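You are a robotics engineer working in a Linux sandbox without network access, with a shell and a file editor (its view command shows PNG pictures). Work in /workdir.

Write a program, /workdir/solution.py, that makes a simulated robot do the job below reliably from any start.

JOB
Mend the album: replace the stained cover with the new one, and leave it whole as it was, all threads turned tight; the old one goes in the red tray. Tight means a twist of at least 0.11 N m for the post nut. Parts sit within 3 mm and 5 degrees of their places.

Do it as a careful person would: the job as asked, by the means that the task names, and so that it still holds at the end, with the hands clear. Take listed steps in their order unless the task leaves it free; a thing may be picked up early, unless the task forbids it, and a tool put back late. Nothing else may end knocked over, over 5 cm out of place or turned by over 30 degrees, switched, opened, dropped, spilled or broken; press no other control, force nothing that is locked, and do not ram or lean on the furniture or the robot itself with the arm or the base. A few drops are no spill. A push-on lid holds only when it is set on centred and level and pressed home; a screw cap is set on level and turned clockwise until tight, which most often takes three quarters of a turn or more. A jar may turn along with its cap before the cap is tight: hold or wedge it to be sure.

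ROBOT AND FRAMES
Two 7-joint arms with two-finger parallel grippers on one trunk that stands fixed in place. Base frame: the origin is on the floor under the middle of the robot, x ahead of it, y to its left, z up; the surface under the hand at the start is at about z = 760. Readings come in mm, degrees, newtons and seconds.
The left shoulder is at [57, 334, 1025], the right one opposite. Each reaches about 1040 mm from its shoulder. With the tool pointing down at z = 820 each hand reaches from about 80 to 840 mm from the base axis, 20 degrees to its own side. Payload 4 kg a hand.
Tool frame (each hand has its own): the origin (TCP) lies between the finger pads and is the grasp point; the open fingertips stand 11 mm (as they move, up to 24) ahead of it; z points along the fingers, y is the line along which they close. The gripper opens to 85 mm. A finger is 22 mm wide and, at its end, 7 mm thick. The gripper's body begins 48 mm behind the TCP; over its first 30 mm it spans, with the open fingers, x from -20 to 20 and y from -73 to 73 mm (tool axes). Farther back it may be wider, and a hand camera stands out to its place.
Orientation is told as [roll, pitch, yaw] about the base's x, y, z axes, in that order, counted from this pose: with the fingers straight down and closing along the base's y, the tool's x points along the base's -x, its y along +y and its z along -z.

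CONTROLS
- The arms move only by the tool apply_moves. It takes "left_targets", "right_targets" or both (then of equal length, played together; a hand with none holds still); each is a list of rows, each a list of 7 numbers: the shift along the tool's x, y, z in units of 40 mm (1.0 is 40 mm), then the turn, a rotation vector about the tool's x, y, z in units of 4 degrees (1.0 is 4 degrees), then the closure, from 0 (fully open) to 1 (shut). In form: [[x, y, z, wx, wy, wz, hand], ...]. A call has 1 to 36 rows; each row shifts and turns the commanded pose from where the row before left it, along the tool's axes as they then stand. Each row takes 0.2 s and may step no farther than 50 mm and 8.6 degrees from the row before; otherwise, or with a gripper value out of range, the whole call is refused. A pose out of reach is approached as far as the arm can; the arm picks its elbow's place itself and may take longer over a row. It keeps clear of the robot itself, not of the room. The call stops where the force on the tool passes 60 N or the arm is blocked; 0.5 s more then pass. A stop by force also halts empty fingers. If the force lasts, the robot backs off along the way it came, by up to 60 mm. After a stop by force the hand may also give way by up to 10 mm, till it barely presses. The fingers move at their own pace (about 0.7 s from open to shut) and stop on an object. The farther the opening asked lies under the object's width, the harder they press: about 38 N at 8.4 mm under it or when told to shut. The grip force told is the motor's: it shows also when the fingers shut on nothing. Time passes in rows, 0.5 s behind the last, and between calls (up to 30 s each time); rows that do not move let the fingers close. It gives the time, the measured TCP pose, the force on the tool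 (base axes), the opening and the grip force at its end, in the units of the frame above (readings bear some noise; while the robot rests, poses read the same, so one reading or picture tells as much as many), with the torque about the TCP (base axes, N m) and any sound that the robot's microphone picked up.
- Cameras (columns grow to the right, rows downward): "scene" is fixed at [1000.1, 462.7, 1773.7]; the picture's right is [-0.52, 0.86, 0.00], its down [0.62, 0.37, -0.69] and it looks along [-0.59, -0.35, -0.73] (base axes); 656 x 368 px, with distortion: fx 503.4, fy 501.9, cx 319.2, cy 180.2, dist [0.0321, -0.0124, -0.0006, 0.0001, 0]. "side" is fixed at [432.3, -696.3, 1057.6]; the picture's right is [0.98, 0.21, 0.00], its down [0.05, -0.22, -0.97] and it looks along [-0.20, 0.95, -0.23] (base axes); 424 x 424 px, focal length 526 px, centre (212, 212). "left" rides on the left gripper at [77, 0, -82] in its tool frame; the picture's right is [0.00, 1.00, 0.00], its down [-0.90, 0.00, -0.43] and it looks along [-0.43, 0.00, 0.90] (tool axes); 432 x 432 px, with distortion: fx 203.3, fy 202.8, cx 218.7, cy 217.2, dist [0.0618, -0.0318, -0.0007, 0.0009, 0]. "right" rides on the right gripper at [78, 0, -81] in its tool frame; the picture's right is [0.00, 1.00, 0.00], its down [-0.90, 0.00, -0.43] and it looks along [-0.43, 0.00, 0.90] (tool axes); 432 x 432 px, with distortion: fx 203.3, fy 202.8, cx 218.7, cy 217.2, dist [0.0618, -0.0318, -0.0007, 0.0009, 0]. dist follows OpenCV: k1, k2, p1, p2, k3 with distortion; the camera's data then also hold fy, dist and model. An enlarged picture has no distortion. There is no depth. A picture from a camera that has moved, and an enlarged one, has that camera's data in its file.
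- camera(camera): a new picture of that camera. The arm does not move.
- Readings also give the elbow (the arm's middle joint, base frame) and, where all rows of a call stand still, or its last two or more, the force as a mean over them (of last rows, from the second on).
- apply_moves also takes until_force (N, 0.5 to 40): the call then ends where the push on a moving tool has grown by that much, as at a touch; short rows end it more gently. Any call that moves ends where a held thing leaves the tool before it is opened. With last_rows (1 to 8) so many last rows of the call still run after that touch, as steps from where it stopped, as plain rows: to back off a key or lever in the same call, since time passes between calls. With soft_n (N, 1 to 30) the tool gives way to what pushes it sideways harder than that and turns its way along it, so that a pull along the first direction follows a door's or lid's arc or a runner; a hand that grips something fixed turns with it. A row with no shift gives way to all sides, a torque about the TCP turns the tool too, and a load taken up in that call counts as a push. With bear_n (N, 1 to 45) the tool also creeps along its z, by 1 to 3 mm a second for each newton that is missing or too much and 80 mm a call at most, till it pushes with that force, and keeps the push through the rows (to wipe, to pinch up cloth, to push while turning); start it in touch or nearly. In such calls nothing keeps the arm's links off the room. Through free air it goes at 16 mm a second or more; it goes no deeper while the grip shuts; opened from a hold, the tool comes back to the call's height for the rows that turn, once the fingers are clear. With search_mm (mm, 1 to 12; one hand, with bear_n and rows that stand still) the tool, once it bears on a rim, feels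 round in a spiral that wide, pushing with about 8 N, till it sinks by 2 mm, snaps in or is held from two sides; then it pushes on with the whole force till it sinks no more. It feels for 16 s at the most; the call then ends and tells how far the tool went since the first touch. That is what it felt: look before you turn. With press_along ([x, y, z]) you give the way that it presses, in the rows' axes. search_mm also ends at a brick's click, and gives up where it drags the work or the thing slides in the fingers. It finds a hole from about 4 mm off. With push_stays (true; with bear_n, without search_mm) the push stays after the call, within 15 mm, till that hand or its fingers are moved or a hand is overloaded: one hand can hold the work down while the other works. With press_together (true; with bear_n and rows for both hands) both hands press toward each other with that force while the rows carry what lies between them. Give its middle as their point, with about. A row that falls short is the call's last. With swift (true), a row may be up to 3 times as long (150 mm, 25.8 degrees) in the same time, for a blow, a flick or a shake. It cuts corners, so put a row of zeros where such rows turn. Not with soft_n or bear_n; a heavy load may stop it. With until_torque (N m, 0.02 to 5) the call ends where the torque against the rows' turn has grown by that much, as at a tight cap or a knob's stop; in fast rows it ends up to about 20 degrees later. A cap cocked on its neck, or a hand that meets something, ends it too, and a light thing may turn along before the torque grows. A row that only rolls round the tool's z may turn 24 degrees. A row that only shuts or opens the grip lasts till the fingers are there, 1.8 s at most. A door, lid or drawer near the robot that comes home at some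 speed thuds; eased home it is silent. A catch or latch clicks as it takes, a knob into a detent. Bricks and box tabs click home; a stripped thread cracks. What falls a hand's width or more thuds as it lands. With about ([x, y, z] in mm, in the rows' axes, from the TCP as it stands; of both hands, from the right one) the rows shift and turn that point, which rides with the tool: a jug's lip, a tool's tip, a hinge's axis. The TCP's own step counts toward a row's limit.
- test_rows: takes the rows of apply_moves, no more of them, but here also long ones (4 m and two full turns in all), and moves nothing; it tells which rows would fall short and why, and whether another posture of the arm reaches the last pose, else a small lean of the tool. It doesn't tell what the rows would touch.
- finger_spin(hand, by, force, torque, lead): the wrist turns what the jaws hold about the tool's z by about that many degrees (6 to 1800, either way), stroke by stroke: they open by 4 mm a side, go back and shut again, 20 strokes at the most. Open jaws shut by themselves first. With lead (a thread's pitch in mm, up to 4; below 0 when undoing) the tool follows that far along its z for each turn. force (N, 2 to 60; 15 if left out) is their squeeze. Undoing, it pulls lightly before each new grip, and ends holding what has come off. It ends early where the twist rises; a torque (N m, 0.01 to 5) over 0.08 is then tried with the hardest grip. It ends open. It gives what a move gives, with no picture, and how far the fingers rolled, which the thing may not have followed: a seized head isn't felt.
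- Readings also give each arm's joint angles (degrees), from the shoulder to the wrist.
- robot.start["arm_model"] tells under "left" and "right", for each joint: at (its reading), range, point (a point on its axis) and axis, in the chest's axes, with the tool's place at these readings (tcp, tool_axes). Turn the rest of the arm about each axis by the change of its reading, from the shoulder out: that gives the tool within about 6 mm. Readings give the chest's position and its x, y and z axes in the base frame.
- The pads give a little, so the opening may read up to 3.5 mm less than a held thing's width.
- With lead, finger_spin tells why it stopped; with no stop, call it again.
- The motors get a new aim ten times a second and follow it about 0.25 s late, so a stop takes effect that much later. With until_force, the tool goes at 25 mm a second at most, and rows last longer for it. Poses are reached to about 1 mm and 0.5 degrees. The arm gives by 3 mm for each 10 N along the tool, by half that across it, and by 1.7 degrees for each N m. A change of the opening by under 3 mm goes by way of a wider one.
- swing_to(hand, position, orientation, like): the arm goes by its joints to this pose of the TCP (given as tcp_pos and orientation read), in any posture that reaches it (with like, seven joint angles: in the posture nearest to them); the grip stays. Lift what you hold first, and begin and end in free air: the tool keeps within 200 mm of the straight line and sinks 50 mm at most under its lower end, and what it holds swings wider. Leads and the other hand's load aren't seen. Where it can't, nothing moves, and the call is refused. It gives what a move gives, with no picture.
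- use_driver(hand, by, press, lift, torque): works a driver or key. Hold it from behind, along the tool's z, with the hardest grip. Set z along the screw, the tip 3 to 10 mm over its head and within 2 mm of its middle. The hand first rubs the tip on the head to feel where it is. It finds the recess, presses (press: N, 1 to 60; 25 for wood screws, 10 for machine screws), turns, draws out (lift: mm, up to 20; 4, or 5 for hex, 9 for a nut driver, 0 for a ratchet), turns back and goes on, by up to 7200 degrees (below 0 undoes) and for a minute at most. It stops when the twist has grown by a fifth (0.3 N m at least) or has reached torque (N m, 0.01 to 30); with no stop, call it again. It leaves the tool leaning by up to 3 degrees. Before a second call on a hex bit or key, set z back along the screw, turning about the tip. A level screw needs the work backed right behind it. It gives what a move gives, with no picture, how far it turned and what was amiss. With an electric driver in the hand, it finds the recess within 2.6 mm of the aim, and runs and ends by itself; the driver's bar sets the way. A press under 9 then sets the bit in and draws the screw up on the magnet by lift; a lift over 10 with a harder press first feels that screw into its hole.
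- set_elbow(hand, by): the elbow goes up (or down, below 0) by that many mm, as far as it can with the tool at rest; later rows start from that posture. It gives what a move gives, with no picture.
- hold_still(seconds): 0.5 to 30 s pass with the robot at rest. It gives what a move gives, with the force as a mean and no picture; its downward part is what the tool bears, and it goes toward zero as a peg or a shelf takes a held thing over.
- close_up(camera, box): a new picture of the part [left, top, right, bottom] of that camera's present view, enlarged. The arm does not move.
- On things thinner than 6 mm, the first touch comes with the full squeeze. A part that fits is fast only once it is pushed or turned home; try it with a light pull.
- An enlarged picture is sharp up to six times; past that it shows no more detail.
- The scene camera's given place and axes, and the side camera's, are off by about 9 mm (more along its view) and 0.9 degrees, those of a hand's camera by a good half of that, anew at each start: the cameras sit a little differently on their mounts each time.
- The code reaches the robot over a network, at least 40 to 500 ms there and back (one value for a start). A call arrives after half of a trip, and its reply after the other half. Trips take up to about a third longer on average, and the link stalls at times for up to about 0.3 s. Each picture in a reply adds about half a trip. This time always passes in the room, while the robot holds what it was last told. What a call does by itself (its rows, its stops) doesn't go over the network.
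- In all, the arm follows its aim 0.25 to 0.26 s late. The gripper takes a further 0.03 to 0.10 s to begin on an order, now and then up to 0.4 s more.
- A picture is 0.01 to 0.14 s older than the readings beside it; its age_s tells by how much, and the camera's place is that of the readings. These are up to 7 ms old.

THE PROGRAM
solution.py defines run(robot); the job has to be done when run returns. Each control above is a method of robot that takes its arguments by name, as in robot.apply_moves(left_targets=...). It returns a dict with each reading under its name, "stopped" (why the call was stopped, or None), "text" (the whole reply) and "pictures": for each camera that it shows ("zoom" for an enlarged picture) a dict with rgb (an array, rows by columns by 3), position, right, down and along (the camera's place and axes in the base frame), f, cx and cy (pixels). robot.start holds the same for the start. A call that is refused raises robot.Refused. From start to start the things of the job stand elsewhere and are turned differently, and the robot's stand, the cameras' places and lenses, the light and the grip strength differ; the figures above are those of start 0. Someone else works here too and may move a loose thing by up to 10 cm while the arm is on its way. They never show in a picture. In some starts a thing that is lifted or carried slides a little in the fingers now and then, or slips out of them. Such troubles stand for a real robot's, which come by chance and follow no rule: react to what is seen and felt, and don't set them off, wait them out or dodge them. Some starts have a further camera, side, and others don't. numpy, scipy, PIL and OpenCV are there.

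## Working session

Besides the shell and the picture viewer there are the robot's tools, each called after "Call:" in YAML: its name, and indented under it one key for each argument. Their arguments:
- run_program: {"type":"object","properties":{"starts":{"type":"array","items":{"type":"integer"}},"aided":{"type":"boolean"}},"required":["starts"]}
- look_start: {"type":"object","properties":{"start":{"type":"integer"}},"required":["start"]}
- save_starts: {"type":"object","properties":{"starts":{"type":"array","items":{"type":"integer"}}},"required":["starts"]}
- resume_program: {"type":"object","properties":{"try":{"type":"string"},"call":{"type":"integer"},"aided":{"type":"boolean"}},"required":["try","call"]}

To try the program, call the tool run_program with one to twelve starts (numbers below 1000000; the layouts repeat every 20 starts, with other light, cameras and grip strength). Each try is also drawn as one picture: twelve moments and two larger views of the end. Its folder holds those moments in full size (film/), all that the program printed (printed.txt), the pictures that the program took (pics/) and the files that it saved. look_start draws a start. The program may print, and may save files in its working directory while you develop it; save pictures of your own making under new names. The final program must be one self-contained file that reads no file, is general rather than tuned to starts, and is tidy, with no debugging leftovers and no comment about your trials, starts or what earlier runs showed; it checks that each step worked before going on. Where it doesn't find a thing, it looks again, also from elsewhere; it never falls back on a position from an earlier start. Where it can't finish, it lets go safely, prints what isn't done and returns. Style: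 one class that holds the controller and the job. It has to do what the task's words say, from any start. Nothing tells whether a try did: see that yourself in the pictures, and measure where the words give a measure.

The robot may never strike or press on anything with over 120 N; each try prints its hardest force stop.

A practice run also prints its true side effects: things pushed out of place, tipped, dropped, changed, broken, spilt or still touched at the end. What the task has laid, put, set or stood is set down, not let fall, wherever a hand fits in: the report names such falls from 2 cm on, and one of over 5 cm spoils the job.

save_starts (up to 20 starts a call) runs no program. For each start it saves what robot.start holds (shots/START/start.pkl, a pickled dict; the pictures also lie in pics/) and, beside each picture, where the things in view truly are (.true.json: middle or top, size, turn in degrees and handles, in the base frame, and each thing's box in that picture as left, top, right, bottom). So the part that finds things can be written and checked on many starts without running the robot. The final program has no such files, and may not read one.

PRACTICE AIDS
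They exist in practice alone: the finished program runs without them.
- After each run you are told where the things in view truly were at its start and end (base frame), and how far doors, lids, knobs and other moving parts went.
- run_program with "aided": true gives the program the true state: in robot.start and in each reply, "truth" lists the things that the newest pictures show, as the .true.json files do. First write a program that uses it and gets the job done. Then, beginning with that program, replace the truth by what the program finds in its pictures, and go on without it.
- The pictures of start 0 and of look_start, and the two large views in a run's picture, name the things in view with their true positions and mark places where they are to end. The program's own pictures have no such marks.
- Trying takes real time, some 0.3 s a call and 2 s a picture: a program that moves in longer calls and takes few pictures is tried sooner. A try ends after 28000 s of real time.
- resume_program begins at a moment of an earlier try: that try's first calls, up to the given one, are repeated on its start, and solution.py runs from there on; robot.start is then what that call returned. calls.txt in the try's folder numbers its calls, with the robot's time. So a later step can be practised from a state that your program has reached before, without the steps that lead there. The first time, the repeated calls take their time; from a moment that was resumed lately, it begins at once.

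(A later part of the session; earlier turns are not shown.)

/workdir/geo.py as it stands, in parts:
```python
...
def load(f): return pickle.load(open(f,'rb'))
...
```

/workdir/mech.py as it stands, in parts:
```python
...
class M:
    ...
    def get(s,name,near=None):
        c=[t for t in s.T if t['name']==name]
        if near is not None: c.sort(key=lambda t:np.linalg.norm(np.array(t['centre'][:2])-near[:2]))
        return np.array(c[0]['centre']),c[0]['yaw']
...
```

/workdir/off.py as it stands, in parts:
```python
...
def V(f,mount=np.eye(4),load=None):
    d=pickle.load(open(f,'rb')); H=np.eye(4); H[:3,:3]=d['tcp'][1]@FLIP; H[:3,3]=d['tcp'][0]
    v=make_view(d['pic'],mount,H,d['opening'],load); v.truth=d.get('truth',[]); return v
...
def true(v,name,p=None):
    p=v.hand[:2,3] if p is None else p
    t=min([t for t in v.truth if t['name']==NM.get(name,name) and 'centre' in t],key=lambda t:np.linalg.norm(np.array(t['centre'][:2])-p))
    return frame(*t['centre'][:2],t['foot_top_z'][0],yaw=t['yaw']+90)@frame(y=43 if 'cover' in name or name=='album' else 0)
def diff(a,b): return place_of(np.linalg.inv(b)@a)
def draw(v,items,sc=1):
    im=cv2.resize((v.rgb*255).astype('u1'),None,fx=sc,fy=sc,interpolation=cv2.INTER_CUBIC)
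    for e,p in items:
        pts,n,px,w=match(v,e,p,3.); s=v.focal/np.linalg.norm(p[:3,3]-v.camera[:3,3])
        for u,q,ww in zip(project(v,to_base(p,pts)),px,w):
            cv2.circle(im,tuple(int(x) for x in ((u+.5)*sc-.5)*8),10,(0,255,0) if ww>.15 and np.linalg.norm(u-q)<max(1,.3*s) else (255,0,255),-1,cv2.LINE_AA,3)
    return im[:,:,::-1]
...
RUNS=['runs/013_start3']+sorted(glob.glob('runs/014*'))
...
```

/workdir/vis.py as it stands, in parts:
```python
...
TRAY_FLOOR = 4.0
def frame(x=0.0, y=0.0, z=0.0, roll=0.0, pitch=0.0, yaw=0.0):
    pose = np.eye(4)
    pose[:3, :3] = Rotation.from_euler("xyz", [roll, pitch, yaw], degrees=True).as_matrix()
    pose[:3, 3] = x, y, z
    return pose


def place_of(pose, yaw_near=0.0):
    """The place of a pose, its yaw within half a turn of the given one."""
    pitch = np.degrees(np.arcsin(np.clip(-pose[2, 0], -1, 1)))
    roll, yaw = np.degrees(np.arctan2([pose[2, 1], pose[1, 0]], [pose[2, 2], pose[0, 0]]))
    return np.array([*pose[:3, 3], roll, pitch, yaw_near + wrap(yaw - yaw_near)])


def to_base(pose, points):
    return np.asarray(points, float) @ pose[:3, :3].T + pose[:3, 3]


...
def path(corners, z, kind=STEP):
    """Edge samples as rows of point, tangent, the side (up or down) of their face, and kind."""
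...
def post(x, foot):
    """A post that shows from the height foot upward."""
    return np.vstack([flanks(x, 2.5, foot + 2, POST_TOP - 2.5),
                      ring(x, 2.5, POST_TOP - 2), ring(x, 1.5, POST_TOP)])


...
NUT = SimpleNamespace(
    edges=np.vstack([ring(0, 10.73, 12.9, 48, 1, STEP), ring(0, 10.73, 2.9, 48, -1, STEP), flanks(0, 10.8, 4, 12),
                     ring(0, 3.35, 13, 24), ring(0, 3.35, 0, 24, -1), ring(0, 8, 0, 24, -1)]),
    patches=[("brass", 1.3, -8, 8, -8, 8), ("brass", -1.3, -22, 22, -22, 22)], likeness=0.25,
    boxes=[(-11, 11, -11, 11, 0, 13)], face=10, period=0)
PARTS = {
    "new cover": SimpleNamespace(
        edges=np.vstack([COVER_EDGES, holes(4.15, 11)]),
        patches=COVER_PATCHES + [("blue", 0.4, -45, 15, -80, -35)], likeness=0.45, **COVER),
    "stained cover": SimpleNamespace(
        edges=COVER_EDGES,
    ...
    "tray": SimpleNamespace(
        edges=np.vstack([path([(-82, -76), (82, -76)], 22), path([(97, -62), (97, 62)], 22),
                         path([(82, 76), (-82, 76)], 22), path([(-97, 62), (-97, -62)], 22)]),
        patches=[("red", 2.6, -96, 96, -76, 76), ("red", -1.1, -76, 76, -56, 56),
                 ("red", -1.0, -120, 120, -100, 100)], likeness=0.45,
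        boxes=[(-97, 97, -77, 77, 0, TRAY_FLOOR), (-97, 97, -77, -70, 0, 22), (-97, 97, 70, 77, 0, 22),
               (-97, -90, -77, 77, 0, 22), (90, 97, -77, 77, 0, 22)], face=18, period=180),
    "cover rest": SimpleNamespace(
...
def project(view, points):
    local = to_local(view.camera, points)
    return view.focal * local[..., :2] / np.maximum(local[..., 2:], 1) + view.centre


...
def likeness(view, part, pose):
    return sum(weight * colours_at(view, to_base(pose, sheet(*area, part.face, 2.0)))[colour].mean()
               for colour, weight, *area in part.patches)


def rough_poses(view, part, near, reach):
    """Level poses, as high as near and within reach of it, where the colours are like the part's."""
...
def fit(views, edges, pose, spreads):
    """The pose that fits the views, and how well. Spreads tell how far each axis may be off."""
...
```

View /workdir/t.png

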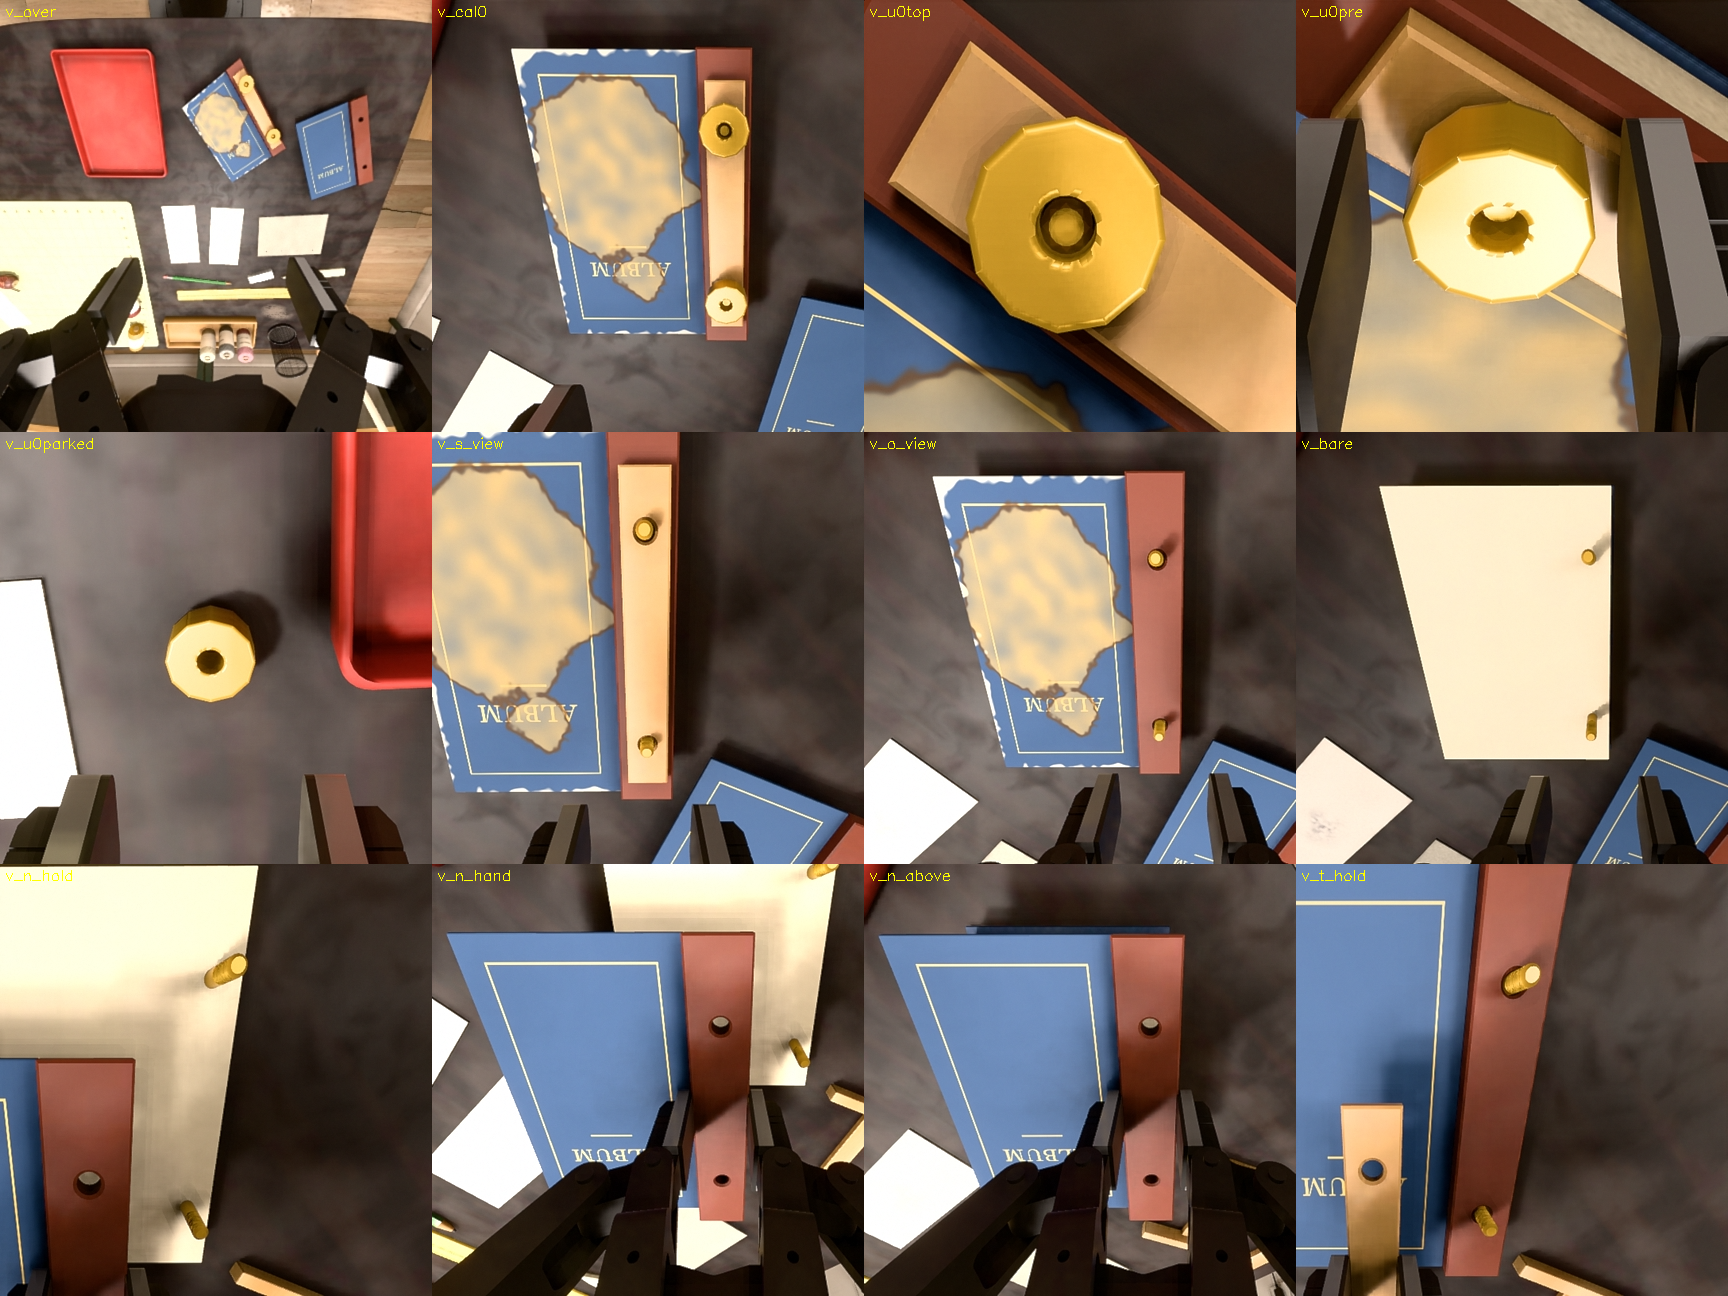

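```bash
cd /workdir && cat > t6.py <<'E'
from off import *
MM=pickle.load(open('mounts.pkl','rb'))
Zs={'tray':760,'new cover':772,'stained cover':782}
fs=[(r+'/v_over.pkl') for r in RUNS]+sorted(glob.glob('runs/008*/v_over.pkl'))
for f in fs:
    v=V(f); out=[]
    for n,z in Zs.items():
        t=time.time(); c=rough_poses(v,PARTS[n],frame(450,50,z),450); T=true(v,n)
        s=[(round(likeness(v,PARTS[n],p),2),diff(p,T)[[0,1,5]].round(0).tolist()) for p in c]
        out.append(f'{n[:3]} {s} {time.time()-t:.1f}s')
    print(f[5:17],*out)
E
python3 t6.py
cat > t7.py <<'E'
from off import *
MM=pickle.load(open('mounts.pkl','rb'))
for r in RUNS[1:]:
    for tag,n,dz in [('n_hand','new cover',28.5),('n_above','new cover',28.5),('t_above','strip',25.3),('r0grip','near nut',26),('r0above','near nut',26),('r1grip','near nut',26),('r1above','near nut',26)]:
        f=r+f'/v_{tag}.pkl'
        if not os.path.exists(f): continue
        v=V(f,MM[r]); g=v.hand@frame(z=-dz)
        sp={'new cover':(3,1,2,3,2,2),'strip':(3,1,2,1,3,1.5),'near nut':(1.5,.7,1.5,0,0,0)}[n]
        p,q=fit([v],PARTS[n].edges,g,sp)
        try: tt=diff(true(v,n),v.hand)[:3]
        except Exception: tt=None
        print(r[5:],tag,diff(p,v.hand),round(q,2),round(likeness(v,PARTS[n],p),2),tt)
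E
python3 t7.py
```

```text
013_start3/v tra [(np.float32(0.85), [-3.0, 15.0, 0.0])] 1.0s new [(np.float32(0.69), [-12.0, 3.0, 0.0]), (np.float32(0.63), [-10.0, -108.0, -180.0]), (np.float32(0.53), [-84.0, -7.0, 50.0]), (np.float32(0.51), [61.0, -2.0, -30.0])] 2.5s sta [(np.float32(0.74), [-9.0, 6.0, -1.0]), (np.float32(0.59), [-12.0, -106.0, 179.0]), (np.float32(0.56), [90.0, 31.0, -91.0]), (np.float32(0.49), [-88.0, 51.0, 89.0])] 3.0s
014_start2/v tra [(np.float32(0.85), [1.0, -1.0, 0.0])] 0.6s new [(np.float32(0.77), [-4.0, -5.0, -2.0]), (np.float32(0.57), [-22.0, -114.0, 178.0]), (np.float32(0.53), [-76.0, -15.0, 48.0]), (np.float32(0.52), [69.0, -9.0, -17.0])] 1.5s sta [(np.float32(0.72), [-2.0, -2.0, 0.0]), (np.float32(0.53), [-4.0, -114.0, -180.0]), (np.float32(0.43), [187.0, -35.0, 140.0]), (np.float32(0.42), [4.0, 71.0, 45.0])] 2.3s
014_start4/v tra [(np.float32(0.84), [-5.0, -4.0, 0.0])] 0.5s new [(np.float32(0.75), [-8.0, 0.0, 2.0]), (np.float32(0.57), [-25.0, -114.0, 177.0]), (np.float32(0.53), [-80.0, -11.0, 47.0]), (np.float32(0.53), [64.0, -3.0, -8.0])] 1.9s sta [(np.float32(0.75), [-4.0, -2.0, -1.0]), (np.float32(0.54), [-13.0, -112.0, 174.0]), (np.float32(0.47), [-105.0, 157.0, -16.0]), (np.float32(0.39), [-78.0, -12.0, 124.0])] 3.1s
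014_start5/v tra [(np.float32(0.83), [4.0, -2.0, 0.0])] 0.7s new [(np.float32(0.75), [9.0, 1.0, 1.0]), (np.float32(0.57), [-11.0, -113.0, -179.0]), (np.float32(0.55), [-63.0, -4.0, 41.0]), (np.float32(0.51), [82.0, -9.0, -24.0])] 1.7s sta [(np.float32(0.72), [2.0, 3.0, 0.0]), (np.float32(0.57), [-7.0, -109.0, 175.0]), (np.float32(0.46), [-252.0, 111.0, 20.0]), (np.float32(0.43), [130.0, -105.0, -175.0])] 2.9s
014_start6/v tra [(np.float32(0.85), [-11.0, -1.0, 0.0])] 0.9s new [(np.float32(0.77), [-5.0, -5.0, -1.0]), (np.float32(0.6), [-6.0, -116.0, 179.0]), (np.float32(0.54), [-80.0, -13.0, 49.0]), (np.float32(0.53), [67.0, -9.0, -16.0])] 2.6s sta [(np.float32(0.72), [-11.0, -4.0, 2.0]), (np.float32(0.55), [-14.0, -112.0, 177.0]), (np.float32(0.47), [115.0, -113.0, -178.0]), (np.float32(0.46), [-124.0, 143.0, -8.0])] 3.3s
008_start21/ tra [(np.float32(0.85), [-6.0, 7.0, 0.0])] 0.6s new [(np.float32(0.77), [-6.0, 1.0, 2.0]), (np.float32(0.59), [-4.0, -112.0, -178.0]), (np.float32(0.53), [-78.0, -13.0, 52.0]), (np.float32(0.52), [66.0, -3.0, -13.0])] 1.6s sta [(np.float32(0.71), [-5.0, 5.0, 0.0]), (np.float32(0.55), [-9.0, -106.0, -180.0]), (np.float32(0.51), [111.0, -107.0, -180.0]), (np.float32(0.45), [-158.0, 184.0, 0.0])] 2.9s
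008_start22/ tra [(np.float32(0.83), [7.0, -1.0, 0.0])] 0.9s new [(np.float32(0.72), [4.0, 5.0, -2.0]), (np.float32(0.59), [-1.0, -110.0, 178.0]), (np.float32(0.58), [78.0, 4.0, -7.0]), (np.float32(0.54), [-68.0, -5.0, 48.0])] 2.6s sta [(np.float32(0.73), [2.0, -1.0, 0.0]), (np.float32(0.57), [-6.0, -112.0, 175.0]), (np.float32(0.46), [15.0, 70.0, 45.0]), (np.float32(0.41), [70.0, 149.0, -20.0])] 4.2s
008_start23/ tra [(np.float32(0.81), [-3.0, -3.0, 0.0])] 1.1s new [(np.float32(0.75), [-3.0, -7.0, 0.0]), (np.float32(0.56), [-23.0, -118.0, -180.0]), (np.float32(0.52), [-75.0, -17.0, 60.0]), (np.float32(0.48), [-90.0, -89.0, 125.0])] 3.1s sta [(np.float32(0.6), [-3.0, -5.0, -1.0]), (np.float32(0.46), [-6.0, -114.0, 179.0]), (np.float32(0.47), [130.0, 59.0, -176.0]), (np.float32(0.43), [-79.0, 41.0, 89.0])] 3.9s
008_start24/ tra [(np.float32(0.84), [-2.0, 2.0, 0.0])] 1.0s new [(np.float32(0.76), [-5.0, -3.0, 2.0]), (np.float32(0.61), [-1.0, -114.0, -178.0]), (np.float32(0.55), [67.0, -6.0, -13.0]), (np.float32(0.54), [-77.0, -11.0, 47.0])] 2.7s sta [(np.float32(0.75), [-1.0, 1.0, -1.0]), (np.float32(0.57), [-7.0, -110.0, 179.0]), (np.float32(0.56), [-109.0, 151.0, -11.0]), (np.float32(0.47), [-159.0, 99.0, 34.0])] 4.1s
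008_start25/ tra [(np.float32(0.82), [-2.0, -2.0, 0.0])] 1.0s new [(np.float32(0.75), [-4.0, 5.0, 1.0]), (np.float32(0.57), [-18.0, -111.0, -179.0]), (np.float32(0.55), [-75.0, -3.0, 46.0]), (np.float32(0.53), [70.0, 4.0, -14.0])] 2.6s sta [(np.float32(0.72), [-4.0, 2.0, 0.0]), (np.float32(0.56), [-13.0, -110.0, 175.0]), (np.float32(0.45), [-261.0, 108.0, 20.0]), (np.float32(0.42), [126.0, -105.0, -175.0])] 3.8s
008_start26/ tra [(np.float32(0.85), [-11.0, 8.0, 0.0])] 1.3s new [(np.float32(0.77), [-5.0, -2.0, -1.0]), (np.float32(0.58), [-10.0, -110.0, 179.0]), (np.float32(0.53), [-80.0, -10.0, 49.0]), (np.float32(0.51), [-82.0, -106.0, 149.0])] 2.8s sta [(np.float32(0.67), [-11.0, 2.0, 2.0]), (np.float32(0.56), [-120.0, 152.0, -13.0]), (np.float32(0.52), [-14.0, -109.0, 177.0]), (np.float32(0.46), [-171.0, 101.0, 32.0])] 4.2s
008_start27/ tra [(np.float32(0.85), [-1.0, 3.0, 0.0])] 0.9s new [(np.float32(0.77), [-6.0, -6.0, 1.0]), (np.float32(0.59), [-2.0, -116.0, -179.0]), (np.float32(0.52), [-78.0, -20.0, 51.0]), (np.float32(0.53), [67.0, -12.0, -14.0])] 2.6s sta [(np.float32(0.68), [-4.0, -2.0, 2.0]), (np.float32(0.52), [-9.0, -111.0, 177.0]), (np.float32(0.42), [-93.0, 43.0, 82.0]), (np.float32(0.41), [-102.0, 115.0, 32.0])] 3.8s
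008_start28/ tra [(np.float32(0.83), [-8.0, -2.0, 0.0])] 1.0s new [(np.float32(0.75), [-9.0, -1.0, 3.0]), (np.float32(0.59), [0.0, -115.0, -177.0]), (np.float32(0.55), [63.0, -3.0, -12.0]), (np.float32(0.54), [-81.0, -12.0, 48.0])] 3.0s sta [(np.float32(0.72), [-10.0, 2.0, 2.0]), (np.float32(0.56), [-15.0, -112.0, 177.0]), (np.float32(0.49), [111.0, -117.0, 177.0]), (np.float32(0.42), [-131.0, 28.0, 102.0])] 4.0s
014_start2 n_hand [ -0.37  -0.08 -27.5    0.29   0.14  -0.12] 0.8 0.45 [ -0.16   0.69 -28.1 ]
014_start2 n_above [ -0.1   -0.2  -28.09   0.1    0.16  -0.21] 0.79 0.45 [ -0.39   0.32 -27.9 ]
014_start2 t_above [ -1.21  -0.2  -25.26  -0.22  -0.15  -0.31] 0.92 0.78 [ -0.47   0.01 -25.1 ]
014_start2 r0grip [ -1.51  -0.18 -25.83   0.     0.     0.  ] 0.97 1.0 [ -0.31   0.04 -26.3 ]
014_start2 r0above [ -1.27  -0.47 -26.23  -0.    -0.     0.  ] 0.94 0.93 [ -0.89   0.02 -26.4 ]
014_start2 r1grip [ -0.25  -0.31 -24.94   0.    -0.     0.  ] 0.94 0.95 [ -0.17  -0.5  -25.2 ]
014_start2 r1above [ -0.12  -0.64 -25.36   0.     0.     0.  ] 0.94 0.92 [  0.15  -0.31 -25.  ]
014_start4 n_hand [ -0.15   0.58 -28.13   0.11   0.4    0.03] 0.86 0.39 [ -0.7   0.7 -28.4]
014_start4 n_above [ -0.11   0.45 -28.37  -0.12   0.11   0.07] 0.84 0.39 [ -0.29   0.69 -28.7 ]
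014_start4 t_above [  0.45   0.04 -26.22   0.11  -0.14   0.02] 0.85 0.86 [  0.23   0.19 -26.3 ]
014_start4 r0grip [ -0.81  -0.42 -25.54   0.     0.     0.  ] 0.94 1.0 [ -0.84  -0.23 -25.7 ]
014_start4 r0above [ -0.93   0.02 -26.34  -0.     0.     0.  ] 0.92 0.9 [ -1.44  -0.49 -26.1 ]
014_start4 r1grip [  0.48  -0.17 -25.84  -0.    -0.     0.  ] 0.91 0.94 [ -0.25   0.35 -25.9 ]
014_start4 r1above [ -0.12   0.12 -26.02   0.     0.     0.  ] 0.96 0.89 [  0.09  -0.06 -25.6 ]
014_start5 n_hand [ -0.26   0.43 -27.88  -0.19  -0.18   0.08] 0.83 0.41 [  0.44   0.98 -28.3 ]
014_start5 n_above [ -0.23   0.3  -28.24  -0.48  -0.64   0.23] 0.8 0.39 [  0.31   0.13 -28.6 ]
014_start5 t_above [ -9.52   1.14 -14.69  -1.79   2.05  -2.83] 0.39 0.01 [ -6.49  28.22 -76.43]
014_start5 r0grip [ -0.21  -0.07 -26.25   0.    -0.     0.  ] 0.94 1.0 [  0.58   0.52 -26.3 ]
014_start5 r0above [  0.28   0.2  -26.28   0.    -0.     0.  ] 0.98 0.97 [  0.04   0.3  -26.7 ]
014_start5 r1grip [ -0.95  -0.02 -26.01  -0.     0.     0.  ] 0.91 0.96 [ -0.1    0.15 -26.2 ]
014_start5 r1above [ -0.95  -0.06 -25.69  -0.    -0.     0.  ] 0.96 0.96 [ -0.5   -0.34 -26.51]
014_start6 n_hand [ -0.48   0.51 -28.27   0.05   0.37   0.2 ] 0.84 0.38 [ -0.18   0.95 -28.1 ]
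014_start6 n_above [ -0.29   0.06 -28.1   -0.19  -0.01   0.26] 0.83 0.38 [ -0.08   0.42 -28.7 ]
014_start6 t_above [ -0.5    0.16 -25.18  -0.5    0.11  -0.37] 0.82 0.64 [ -0.19   0.31 -25.3 ]
014_start6 r0grip [ -0.15  -0.22 -26.05   0.    -0.     0.  ] 0.9 1.01 [ -0.41   0.1  -26.2 ]
014_start6 r0above [ -0.01   0.23 -26.24   0.     0.     0.  ] 0.96 0.92 [  0.19   0.26 -26.  ]
014_start6 r1grip [  0.82  -0.24 -25.62  -0.    -0.     0.  ] 0.9 0.89 [  0.73   0.29 -25.7 ]
014_start6 r1above [  0.81  -0.16 -26.08  -0.    -0.     0.  ] 0.93 0.91 [  1.03  -0.36 -25.61]
```

```bash
cd /workdir && cat > t8.py <<'E'
from off import *
MM=pickle.load(open('mounts.pkl','rb')); ims=[]
for r,tag in [(RUNS[1],'intray'),(RUNS[2],'intray'),(RUNS[1],'o_tray'),(RUNS[3],'o_tray')]:
    v=V(r+f'/v_{tag}.pkl',MM[r]); ims.append(draw(v,[(PARTS['tray'].edges,true(v,'tray'))],2)); print(place_of(true(v,'tray')))
cv2.imwrite('t.png',np.vstack([np.hstack(ims[:2]),np.hstack(ims[2:])]))
import json
for s in sorted(glob.glob('shots/*'),key=lambda s:int(s.split('/')[1])):
    d=pickle.load(open(s+'/start.pkl','rb'))
    T={}
    for f in glob.glob(s+'/pics/*.true.json'):
        j=json.load(open(f)); j=j['things'] if isinstance(j,dict) else j
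        for t in j:
            if 'centre' in t: T[t['name']]=t
    g=lambda n:(T[n]['centre'][:2],T[n].get('yaw'))
    print(s,d['left_joint angles'][6],d['left_orientation'][2],d['left_tcp_pos'],d['right_tcp_pos'],g('red tray'),g('album'),g('new cover'),round(np.hypot(T['red tray']['centre'][0]-57,T['red tray']['centre'][1]+35-334)))
E
python3 t8.py
```

```text
[ 373. -117.  760.    0.   -0.    1.]
[ 373. -118.  760.    0.   -0.    1.]
[ 373. -120.  760.    0.   -0.    1.]
[ 373. -171.  760.    0.   -0.    1.]
shots/0 149.5 0.0 [461.2, 288.0, 1056.5] [538.1, -75.4, 1007.8] ([377.0, -120.0], -90.0) ([430.0, 85.0], -113.0) ([362.0, 274.0], -99.0) 527
shots/1 166.9 0.0 [468.8, 274.9, 1073.8] [425.1, -175.0, 1063.7] ([477.0, -170.0], -90.0) ([528.0, 35.0], -85.0) ([447.0, 220.0], -82.0) 630
shots/2 142.0 0.0 [433.0, 328.6, 1089.5] [374.7, -34.4, 1066.4] ([377.0, -120.0], -90.0) ([388.0, 83.0], -55.0) ([431.0, 265.0], -68.0) 527
shots/3 141.2 0.0 [443.0, 123.2, 1043.7] [413.2, -201.8, 1091.8] ([477.0, -220.0], -90.0) ([488.0, -36.0], -104.0) ([545.0, 131.0], -105.0) 668
shots/4 -150.9 0.0 [488.5, 393.0, 1058.2] [376.1, -3.9, 1030.5] ([377.0, -120.0], -90.0) ([374.0, 111.0], -84.0) ([333.0, 252.0], -92.0) 527
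shots/5 154.3 0.0 [494.2, 225.5, 1014.0] [499.0, -215.9, 1057.0] ([377.0, -170.0], -90.0) ([412.0, 16.0], -125.0) ([378.0, 227.0], -101.0) 568
shots/6 -142.3 -0.1 [546.8, 392.9, 1003.1] [453.7, -74.6, 1093.3] ([377.0, -120.0], -90.0) ([385.0, 77.0], -87.0) ([341.0, 215.0], -94.0) 527
shots/7 -153.7 0.0 [471.5, 413.5, 1061.9] [451.0, -89.4, 1053.0] ([427.0, -70.0], -90.0) ([418.0, 113.0], -102.0) ([449.0, 291.0], -66.0) 523
shots/8 -150.6 -0.1 [505.0, 371.4, 1097.3] [525.1, -139.0, 1005.3] ([377.0, -170.0], -90.0) ([419.0, 64.0], -92.0) ([375.0, 227.0], -118.0) 568
shots/9 142.4 0.0 [442.4, 125.9, 1065.2] [425.6, -173.9, 1109.7] ([477.0, -220.0], -90.0) ([500.0, -34.0], -110.0) ([489.0, 159.0], -91.0) 668
shots/10 140.3 0.0 [524.8, 280.9, 1019.1] [518.4, -163.3, 1002.1] ([427.0, -220.0], -90.0) ([456.0, -15.0], -73.0) ([494.0, 150.0], -105.0) 637
shots/11 149.7 0.0 [471.9, 269.8, 1104.3] [520.6, -154.7, 1009.9] ([477.0, -170.0], -90.0) ([506.0, 22.0], -78.0) ([476.0, 239.0], -102.0) 630
shots/12 -159.8 0.0 [488.9, 387.7, 1028.6] [375.8, -14.4, 1008.9] ([477.0, -70.0], -90.0) ([492.0, 133.0], -96.0) ([515.0, 317.0], -102.0) 559
shots/13 -156.8 0.0 [522.3, 346.8, 1002.5] [447.8, -103.9, 1108.0] ([527.0, -120.0], -90.0) ([560.0, 84.0], -55.0) ([526.0, 279.0], -67.0) 630
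shots/14 152.0 0.0 [415.2, 197.4, 1110.9] [525.9, -136.1, 1004.7] ([477.0, -170.0], -90.0) ([487.0, 55.0], -89.0) ([537.0, 232.0], -55.0) 630
shots/15 160.7 0.0 [482.8, 249.6, 1041.9] [521.5, -152.1, 1019.2] ([377.0, -170.0], -90.0) ([376.0, 40.0], -109.0) ([372.0, 239.0], -61.0) 568
shots/16 161.7 0.0 [486.1, 243.1, 1041.0] [503.1, -204.8, 1027.4] ([477.0, -220.0], -90.0) ([535.0, 10.0], -89.0) ([484.0, 180.0], -97.0) 668
shots/17 140.2 0.0 [508.2, 193.1, 1008.3] [406.2, -215.6, 1085.4] ([427.0, -220.0], -90.0) ([453.0, -20.0], -68.0) ([494.0, 146.0], -95.0) 637
shots/18 151.5 0.0 [505.6, 198.5, 1048.1] [494.1, -226.7, 1033.3] ([377.0, -220.0], -90.0) ([417.0, -29.0], -58.0) ([370.0, 178.0], -94.0) 610
shots/19 153.9 0.0 [486.2, 242.3, 1061.4] [450.1, -94.7, 1099.9] ([477.0, -120.0], -90.0) ([477.0, 44.0], -86.0) ([500.0, 211.0], -118.0) 593
```

View /workdir/t.png

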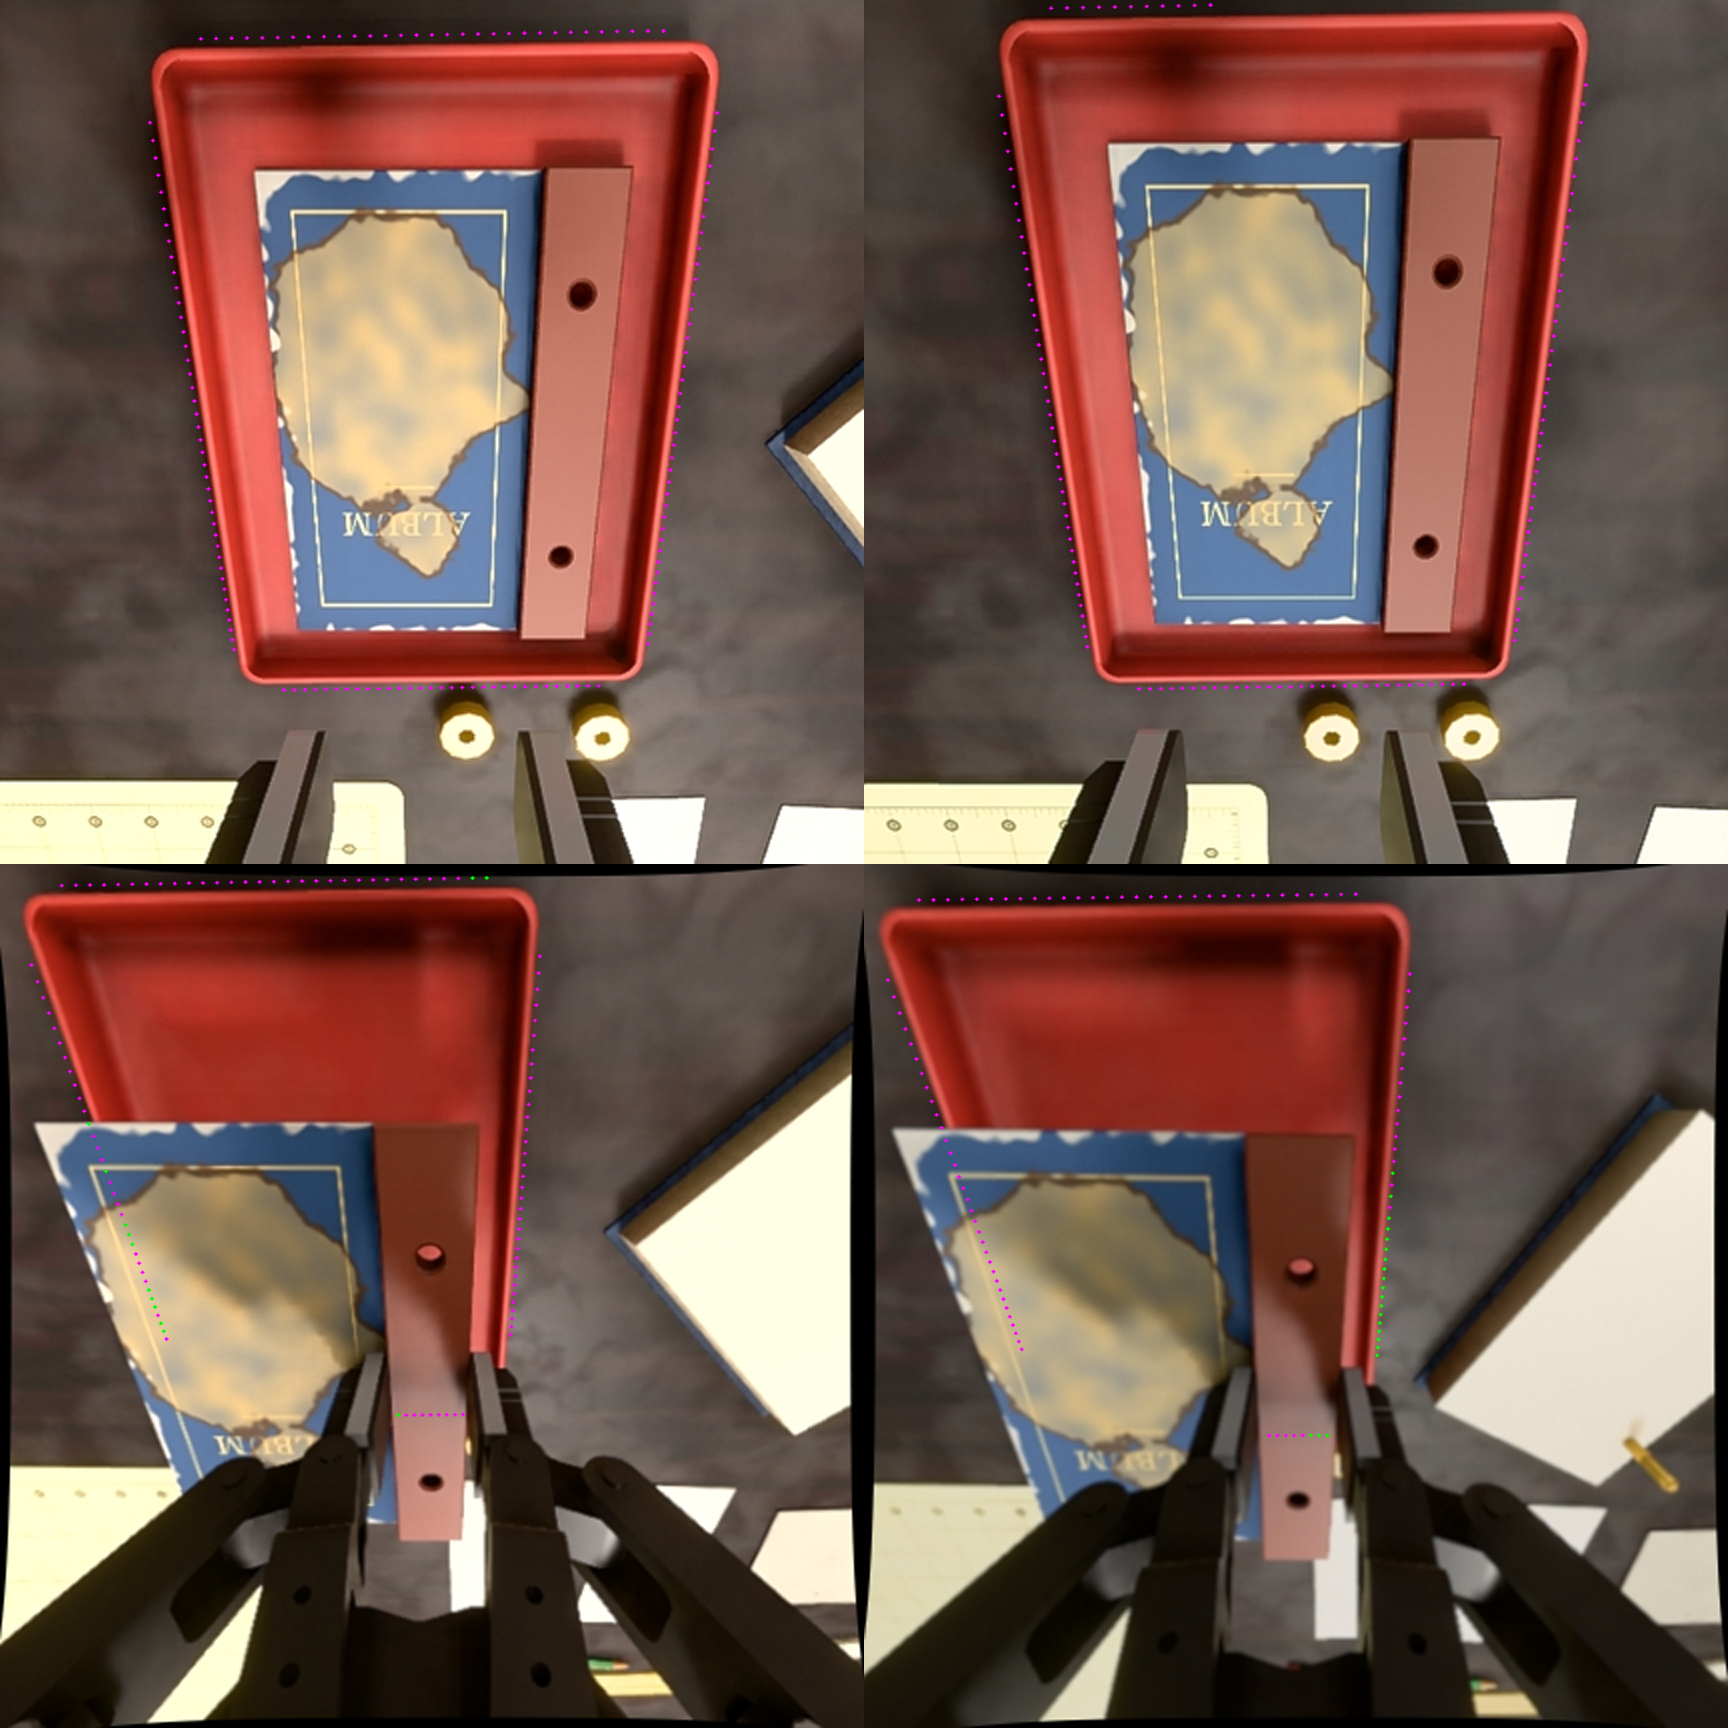

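```bash
cd /workdir && python3 - <<'E'
import re
s=open('vis.py').read()
s=s.replace('''path([(-82, -76), (82, -76)], 22), path([(97, -62), (97, 62)], 22),
                         path([(82, 76), (-82, 76)], 22), path([(-97, 62), (-97, -62)], 22)])''','''path([(-84, -75), (84, -75)], 20), path([(95, -64), (95, 64)], 20),
                         path([(84, 75), (-84, 75)], 20), path([(-95, 64), (-95, -64)], 20)])''')
s=s.replace('''[(-97, 97, -77, 77, 0, TRAY_FLOOR), (-97, 97, -77, -70, 0, 22), (-97, 97, 70, 77, 0, 22),
               (-97, -90, -77, 77, 0, 22), (90, 97, -77, 77, 0, 22)]''','''[(-95, 95, -75, 75, 0, TRAY_FLOOR), (-95, 95, -75, -71, 0, 22), (-95, 95, 71, 75, 0, 22),
               (-95, -91, -75, 75, 0, 22), (91, 95, -75, 75, 0, 22)]''')
open('vis.py','w').write(s)
E
cat > t9.py <<'E'
from off import *
MM=pickle.load(open('mounts.pkl','rb'))
d=pickle.load(open('shots/4/start.pkl','rb')); print([j['range'] for j in d['arm_model']['left']['joints']] if 'joints' in d['arm_model']['left'] else d['arm_model']['left']); print({k:v for k,v in d.items() if 'allow' in k}, d['left_joint angles'])
C=(frame(z=-28.5),PARTS['new cover']); S=(frame(z=-25),PARTS['strip'])
rng=np.random.default_rng(0)
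for r in RUNS[1:]:
    for tag,n,ld,sp in [('over','tray',None,(8,8,0,0,0,4)),('intray','tray',None,(8,8,0,0,0,4)),('o_tray','tray',C,(8,8,0,0,0,4)),('n_hold','album',C,(8,8,0,0,0,5)),('t_hold','new cover',S,(8,8,1,0,0,5))]:
        v=V(r+f'/v_{tag}.pkl',MM[r],ld); T=true(v,n); o=[]
        for k in range(2):
            p,q=fit([v],PARTS[n].edges,T@frame(*(rng.uniform(-1,1,6)*sp)),sp); o.append((diff(p,T)[[0,1,5]].round(1).tolist(),round(q,2)))
        p2,q2=fit([v],PARTS[n].edges,T@frame(-25,-35),sp)
        ex=''
        if 'hold' in tag:
            foot=22 if n=='album' else 33; A=T@frame(z=0 if n=='album' else -22); A0=p@frame(z=0 if n=='album' else -22)
            p3,q3=fit([v],np.vstack([post(-42,foot),post(42,foot)]),A0,(1.5,1.5,0,0,0,1.5)); ex=(diff(p3,A0)[[0,1,5]],round(q3,2))
        print(r[5:],tag,o,'wrong',round(q2,2),ex)
    for k in (0,1):
        o=[]
        for tag in('post','post2'):
            v=V(r+f'/v_r{k}{tag}.pkl',MM[r],(frame(z=-26),NUT)); A=true(v,'album')@frame(x=42*(2*k-1))
            p,q=fit([v],post(0,39 if r[-1]!='5' else 33),A,(1.5,1.5,0,0,0,0)); o.append((p[:2,3],round(q,2)))
        print('  post',o)
E
python3 t9.py
```

```text
{'at': [31.28, 23.63, 60.01, 85.07, -20.46, 83.05, -150.89], 'range': [[-175.0, 175.0], [-126.0, 126.0], [-175.0, 175.0], [2.0, 145.0], [-175.0, 175.0], [-117.0, 117.0], [-175.0, 175.0]], 'point': [[60.0, 330.0, -128.4], [62.8, 334.6, 0.0], [138.2, 296.3, 192.7], [212.9, 247.1, 383.3], [396.4, 342.4, 355.8], [488.3, 393.3, 343.0], [488.4, 393.2, 175.6]], 'axis': [[0.0, 0.0, -1.0], [0.5193, 0.8546, 0.0], [0.3425, -0.2081, 0.9162], [-0.4185, 0.8393, 0.3471], [0.8675, 0.4826, -0.1209], [-0.4861, 0.8739, 0.0001], [0.0, 0.0001, -1.0]], 'slides': [False, False, False, False, False, False, False], 'tcp': [488.4, 393.2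, 33.5], 'tool_axes': [[-1.0, 0.0004, 0.0], [0.0004, 1.0, 0.0001], [0.0, 0.0001, -1.0]]}
{} [31.3, 23.6, 60.0, 85.1, -20.5, 83.1, -150.9]
014_start2 over [([-0.1, 0.6, -0.1], np.float64(0.74)), ([-0.1, 0.6, -0.1], np.float64(0.74))] wrong 0.93 
014_start2 intray [([-0.3, 0.4, -0.2], np.float64(0.78)), ([-0.3, 0.4, -0.2], np.float64(0.78))] wrong 0.88 
014_start2 o_tray [([-0.8, -0.1, -0.1], np.float64(0.96)), ([-0.8, -0.1, -0.1], np.float64(0.96))] wrong 0.87 
014_start2 n_hold [([-0.4, -0.4, -0.3], np.float64(0.54)), ([-0.4, -0.4, -0.3], np.float64(0.54))] wrong 0.39 (array([ 0.19,  0.28, -0.12]), np.float64(0.47))
014_start2 t_hold [([0.2, -1.0, -0.2], np.float64(0.84)), ([0.2, -1.0, -0.2], np.float64(0.84))] wrong 0.38 (array([ 0.08, -0.14, -0.27]), np.float64(0.44))
  post [(array([335.47,  89.02]), np.float64(0.5)), (array([335.63,  89.16]), np.float64(0.65))]
  post [(array([409.99, 125.9 ]), np.float64(0.53)), (array([409.92, 126.17]), np.float64(0.62))]
014_start4 over [([-1.0, -0.3, 0.0], np.float64(0.64)), ([-1.0, -0.3, 0.0], np.float64(0.65))] wrong 0.72 
014_start4 intray [([-0.0, 0.4, -0.2], np.float64(0.86)), ([-0.0, 0.4, -0.2], np.float64(0.86))] wrong 0.55 
014_start4 o_tray [([0.0, -1.9, -0.2], np.float64(0.9)), ([0.0, -1.9, -0.2], np.float64(0.9))] wrong 0.0 
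014_start4 n_hold [([-0.1, 0.3, 0.1], np.float64(0.55)), ([-0.1, 0.3, 0.1], np.float64(0.55))] wrong 0.19 (array([-0.02,  0.19,  0.17]), np.float64(0.49))
014_start4 t_hold [([-0.2, -0.1, -0.3], np.float64(0.8)), ([-0.5, -0.0, -0.3], np.float64(0.83))] wrong 0.0 (array([ 0.83, -0.59,  0.23]), np.float64(0.44))
  post [(array([328.85, 142.78]), np.float64(0.53)), (array([328.8 , 142.64]), np.float64(0.69))]
  post [(array([412.02, 147.47]), np.float64(0.53)), (array([411.5 , 147.64]), np.float64(0.65))]
014_start5 over [([-0.3, 0.5, -0.1], np.float64(0.5)), ([-0.3, -2.3, -0.1], np.float64(0.5))] wrong 0.5 
014_start5 intray [([1.3, 0.3, 0.5], np.float64(0.74)), ([-0.3, 0.1, 0.0], np.float64(0.71))] wrong 0.73 
014_start5 o_tray [([-0.9, -2.3, -0.1], np.float64(0.88)), ([-0.9, -2.3, -0.1], np.float64(0.88))] wrong 0.0 
014_start5 n_hold [([0.1, 0.1, -0.1], np.float64(0.58)), ([0.1, 0.1, -0.1], np.float64(0.58))] wrong 0.0 (array([ 0.19,  0.33, -0.25]), np.float64(0.55))
014_start5 t_hold [([6.3, 0.0, 0.1], np.float64(0.0)), ([9.4, 2.4, 0.1], np.float64(0.0))] wrong 0.0 (array([0., 0., 0.]), np.float64(0.0))
  post [(array([398.2 ,  72.22]), np.float64(0.56)), (array([398.24,  72.26]), np.float64(0.67))]
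  post [(array([388.74, -13.49]), np.float64(0.59)), (array([388.83, -13.41]), np.float64(0.67))]
014_start6 over [([-0.3, -0.5, -0.2], np.float64(0.56)), ([-0.3, -0.5, -0.2], np.float64(0.56))] wrong 0.67 
014_start6 intray [([0.1, 0.8, -0.4], np.float64(0.78)), ([8.2, 0.7, -0.3], np.float64(0.83))] wrong 0.54 
014_start6 o_tray [([2.9, -1.9, -0.7], np.float64(0.82)), ([2.9, -1.9, -0.7], np.float64(0.82))] wrong 0.0 
014_start6 n_hold [([-0.1, -0.4, 0.1], np.float64(0.59)), ([-0.1, -0.4, 0.1], np.float64(0.59))] wrong 0.0 (array([-0.02,  0.19,  0.19]), np.float64(0.49))
014_start6 t_hold [([-0.7, -0.6, -0.2], np.float64(0.87)), ([-0.7, -0.6, -0.2], np.float64(0.87))] wrong 0.0 (array([ 0.04, -0.13,  0.45]), np.float64(0.49))
  post [(array([342.84, 112.  ]), np.float64(0.56)), (array([342.88, 111.96]), np.float64(0.58))]
  post [(array([426.94, 115.79]), np.float64(0.53)), (array([427.19, 115.39]), np.float64(0.67))]
```

```bash
cd /workdir && cat > t10.py <<'E'
from off import *
MM=pickle.load(open('mounts.pkl','rb')); ims=[]
for r,k in [(RUNS[2],1),(RUNS[4],1),(RUNS[1],0)]:
    for tag in('post','post2'):
        v=V(r+f'/v_r{k}{tag}.pkl',MM[r],(frame(z=-26),NUT)); A=true(v,'album')@frame(x=42*(2*k-1))
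        p,q=fit([v],post(0,39),A,(1.5,1.5,0,0,0,0)); c=(project(v,to_base(p,[0,0,45]))*5).astype(int)
        im=draw(v,[(post(0,39),p)],5); im=np.pad(im,((250,250),(250,250),(0,0))); ims.append(im[c[1]:c[1]+500,c[0]:c[0]+500])
cv2.imwrite('t.png',np.vstack([np.hstack(ims[0::2]),np.hstack(ims[1::2])]))
E
python3 t10.py
```

```text
(no output)
```

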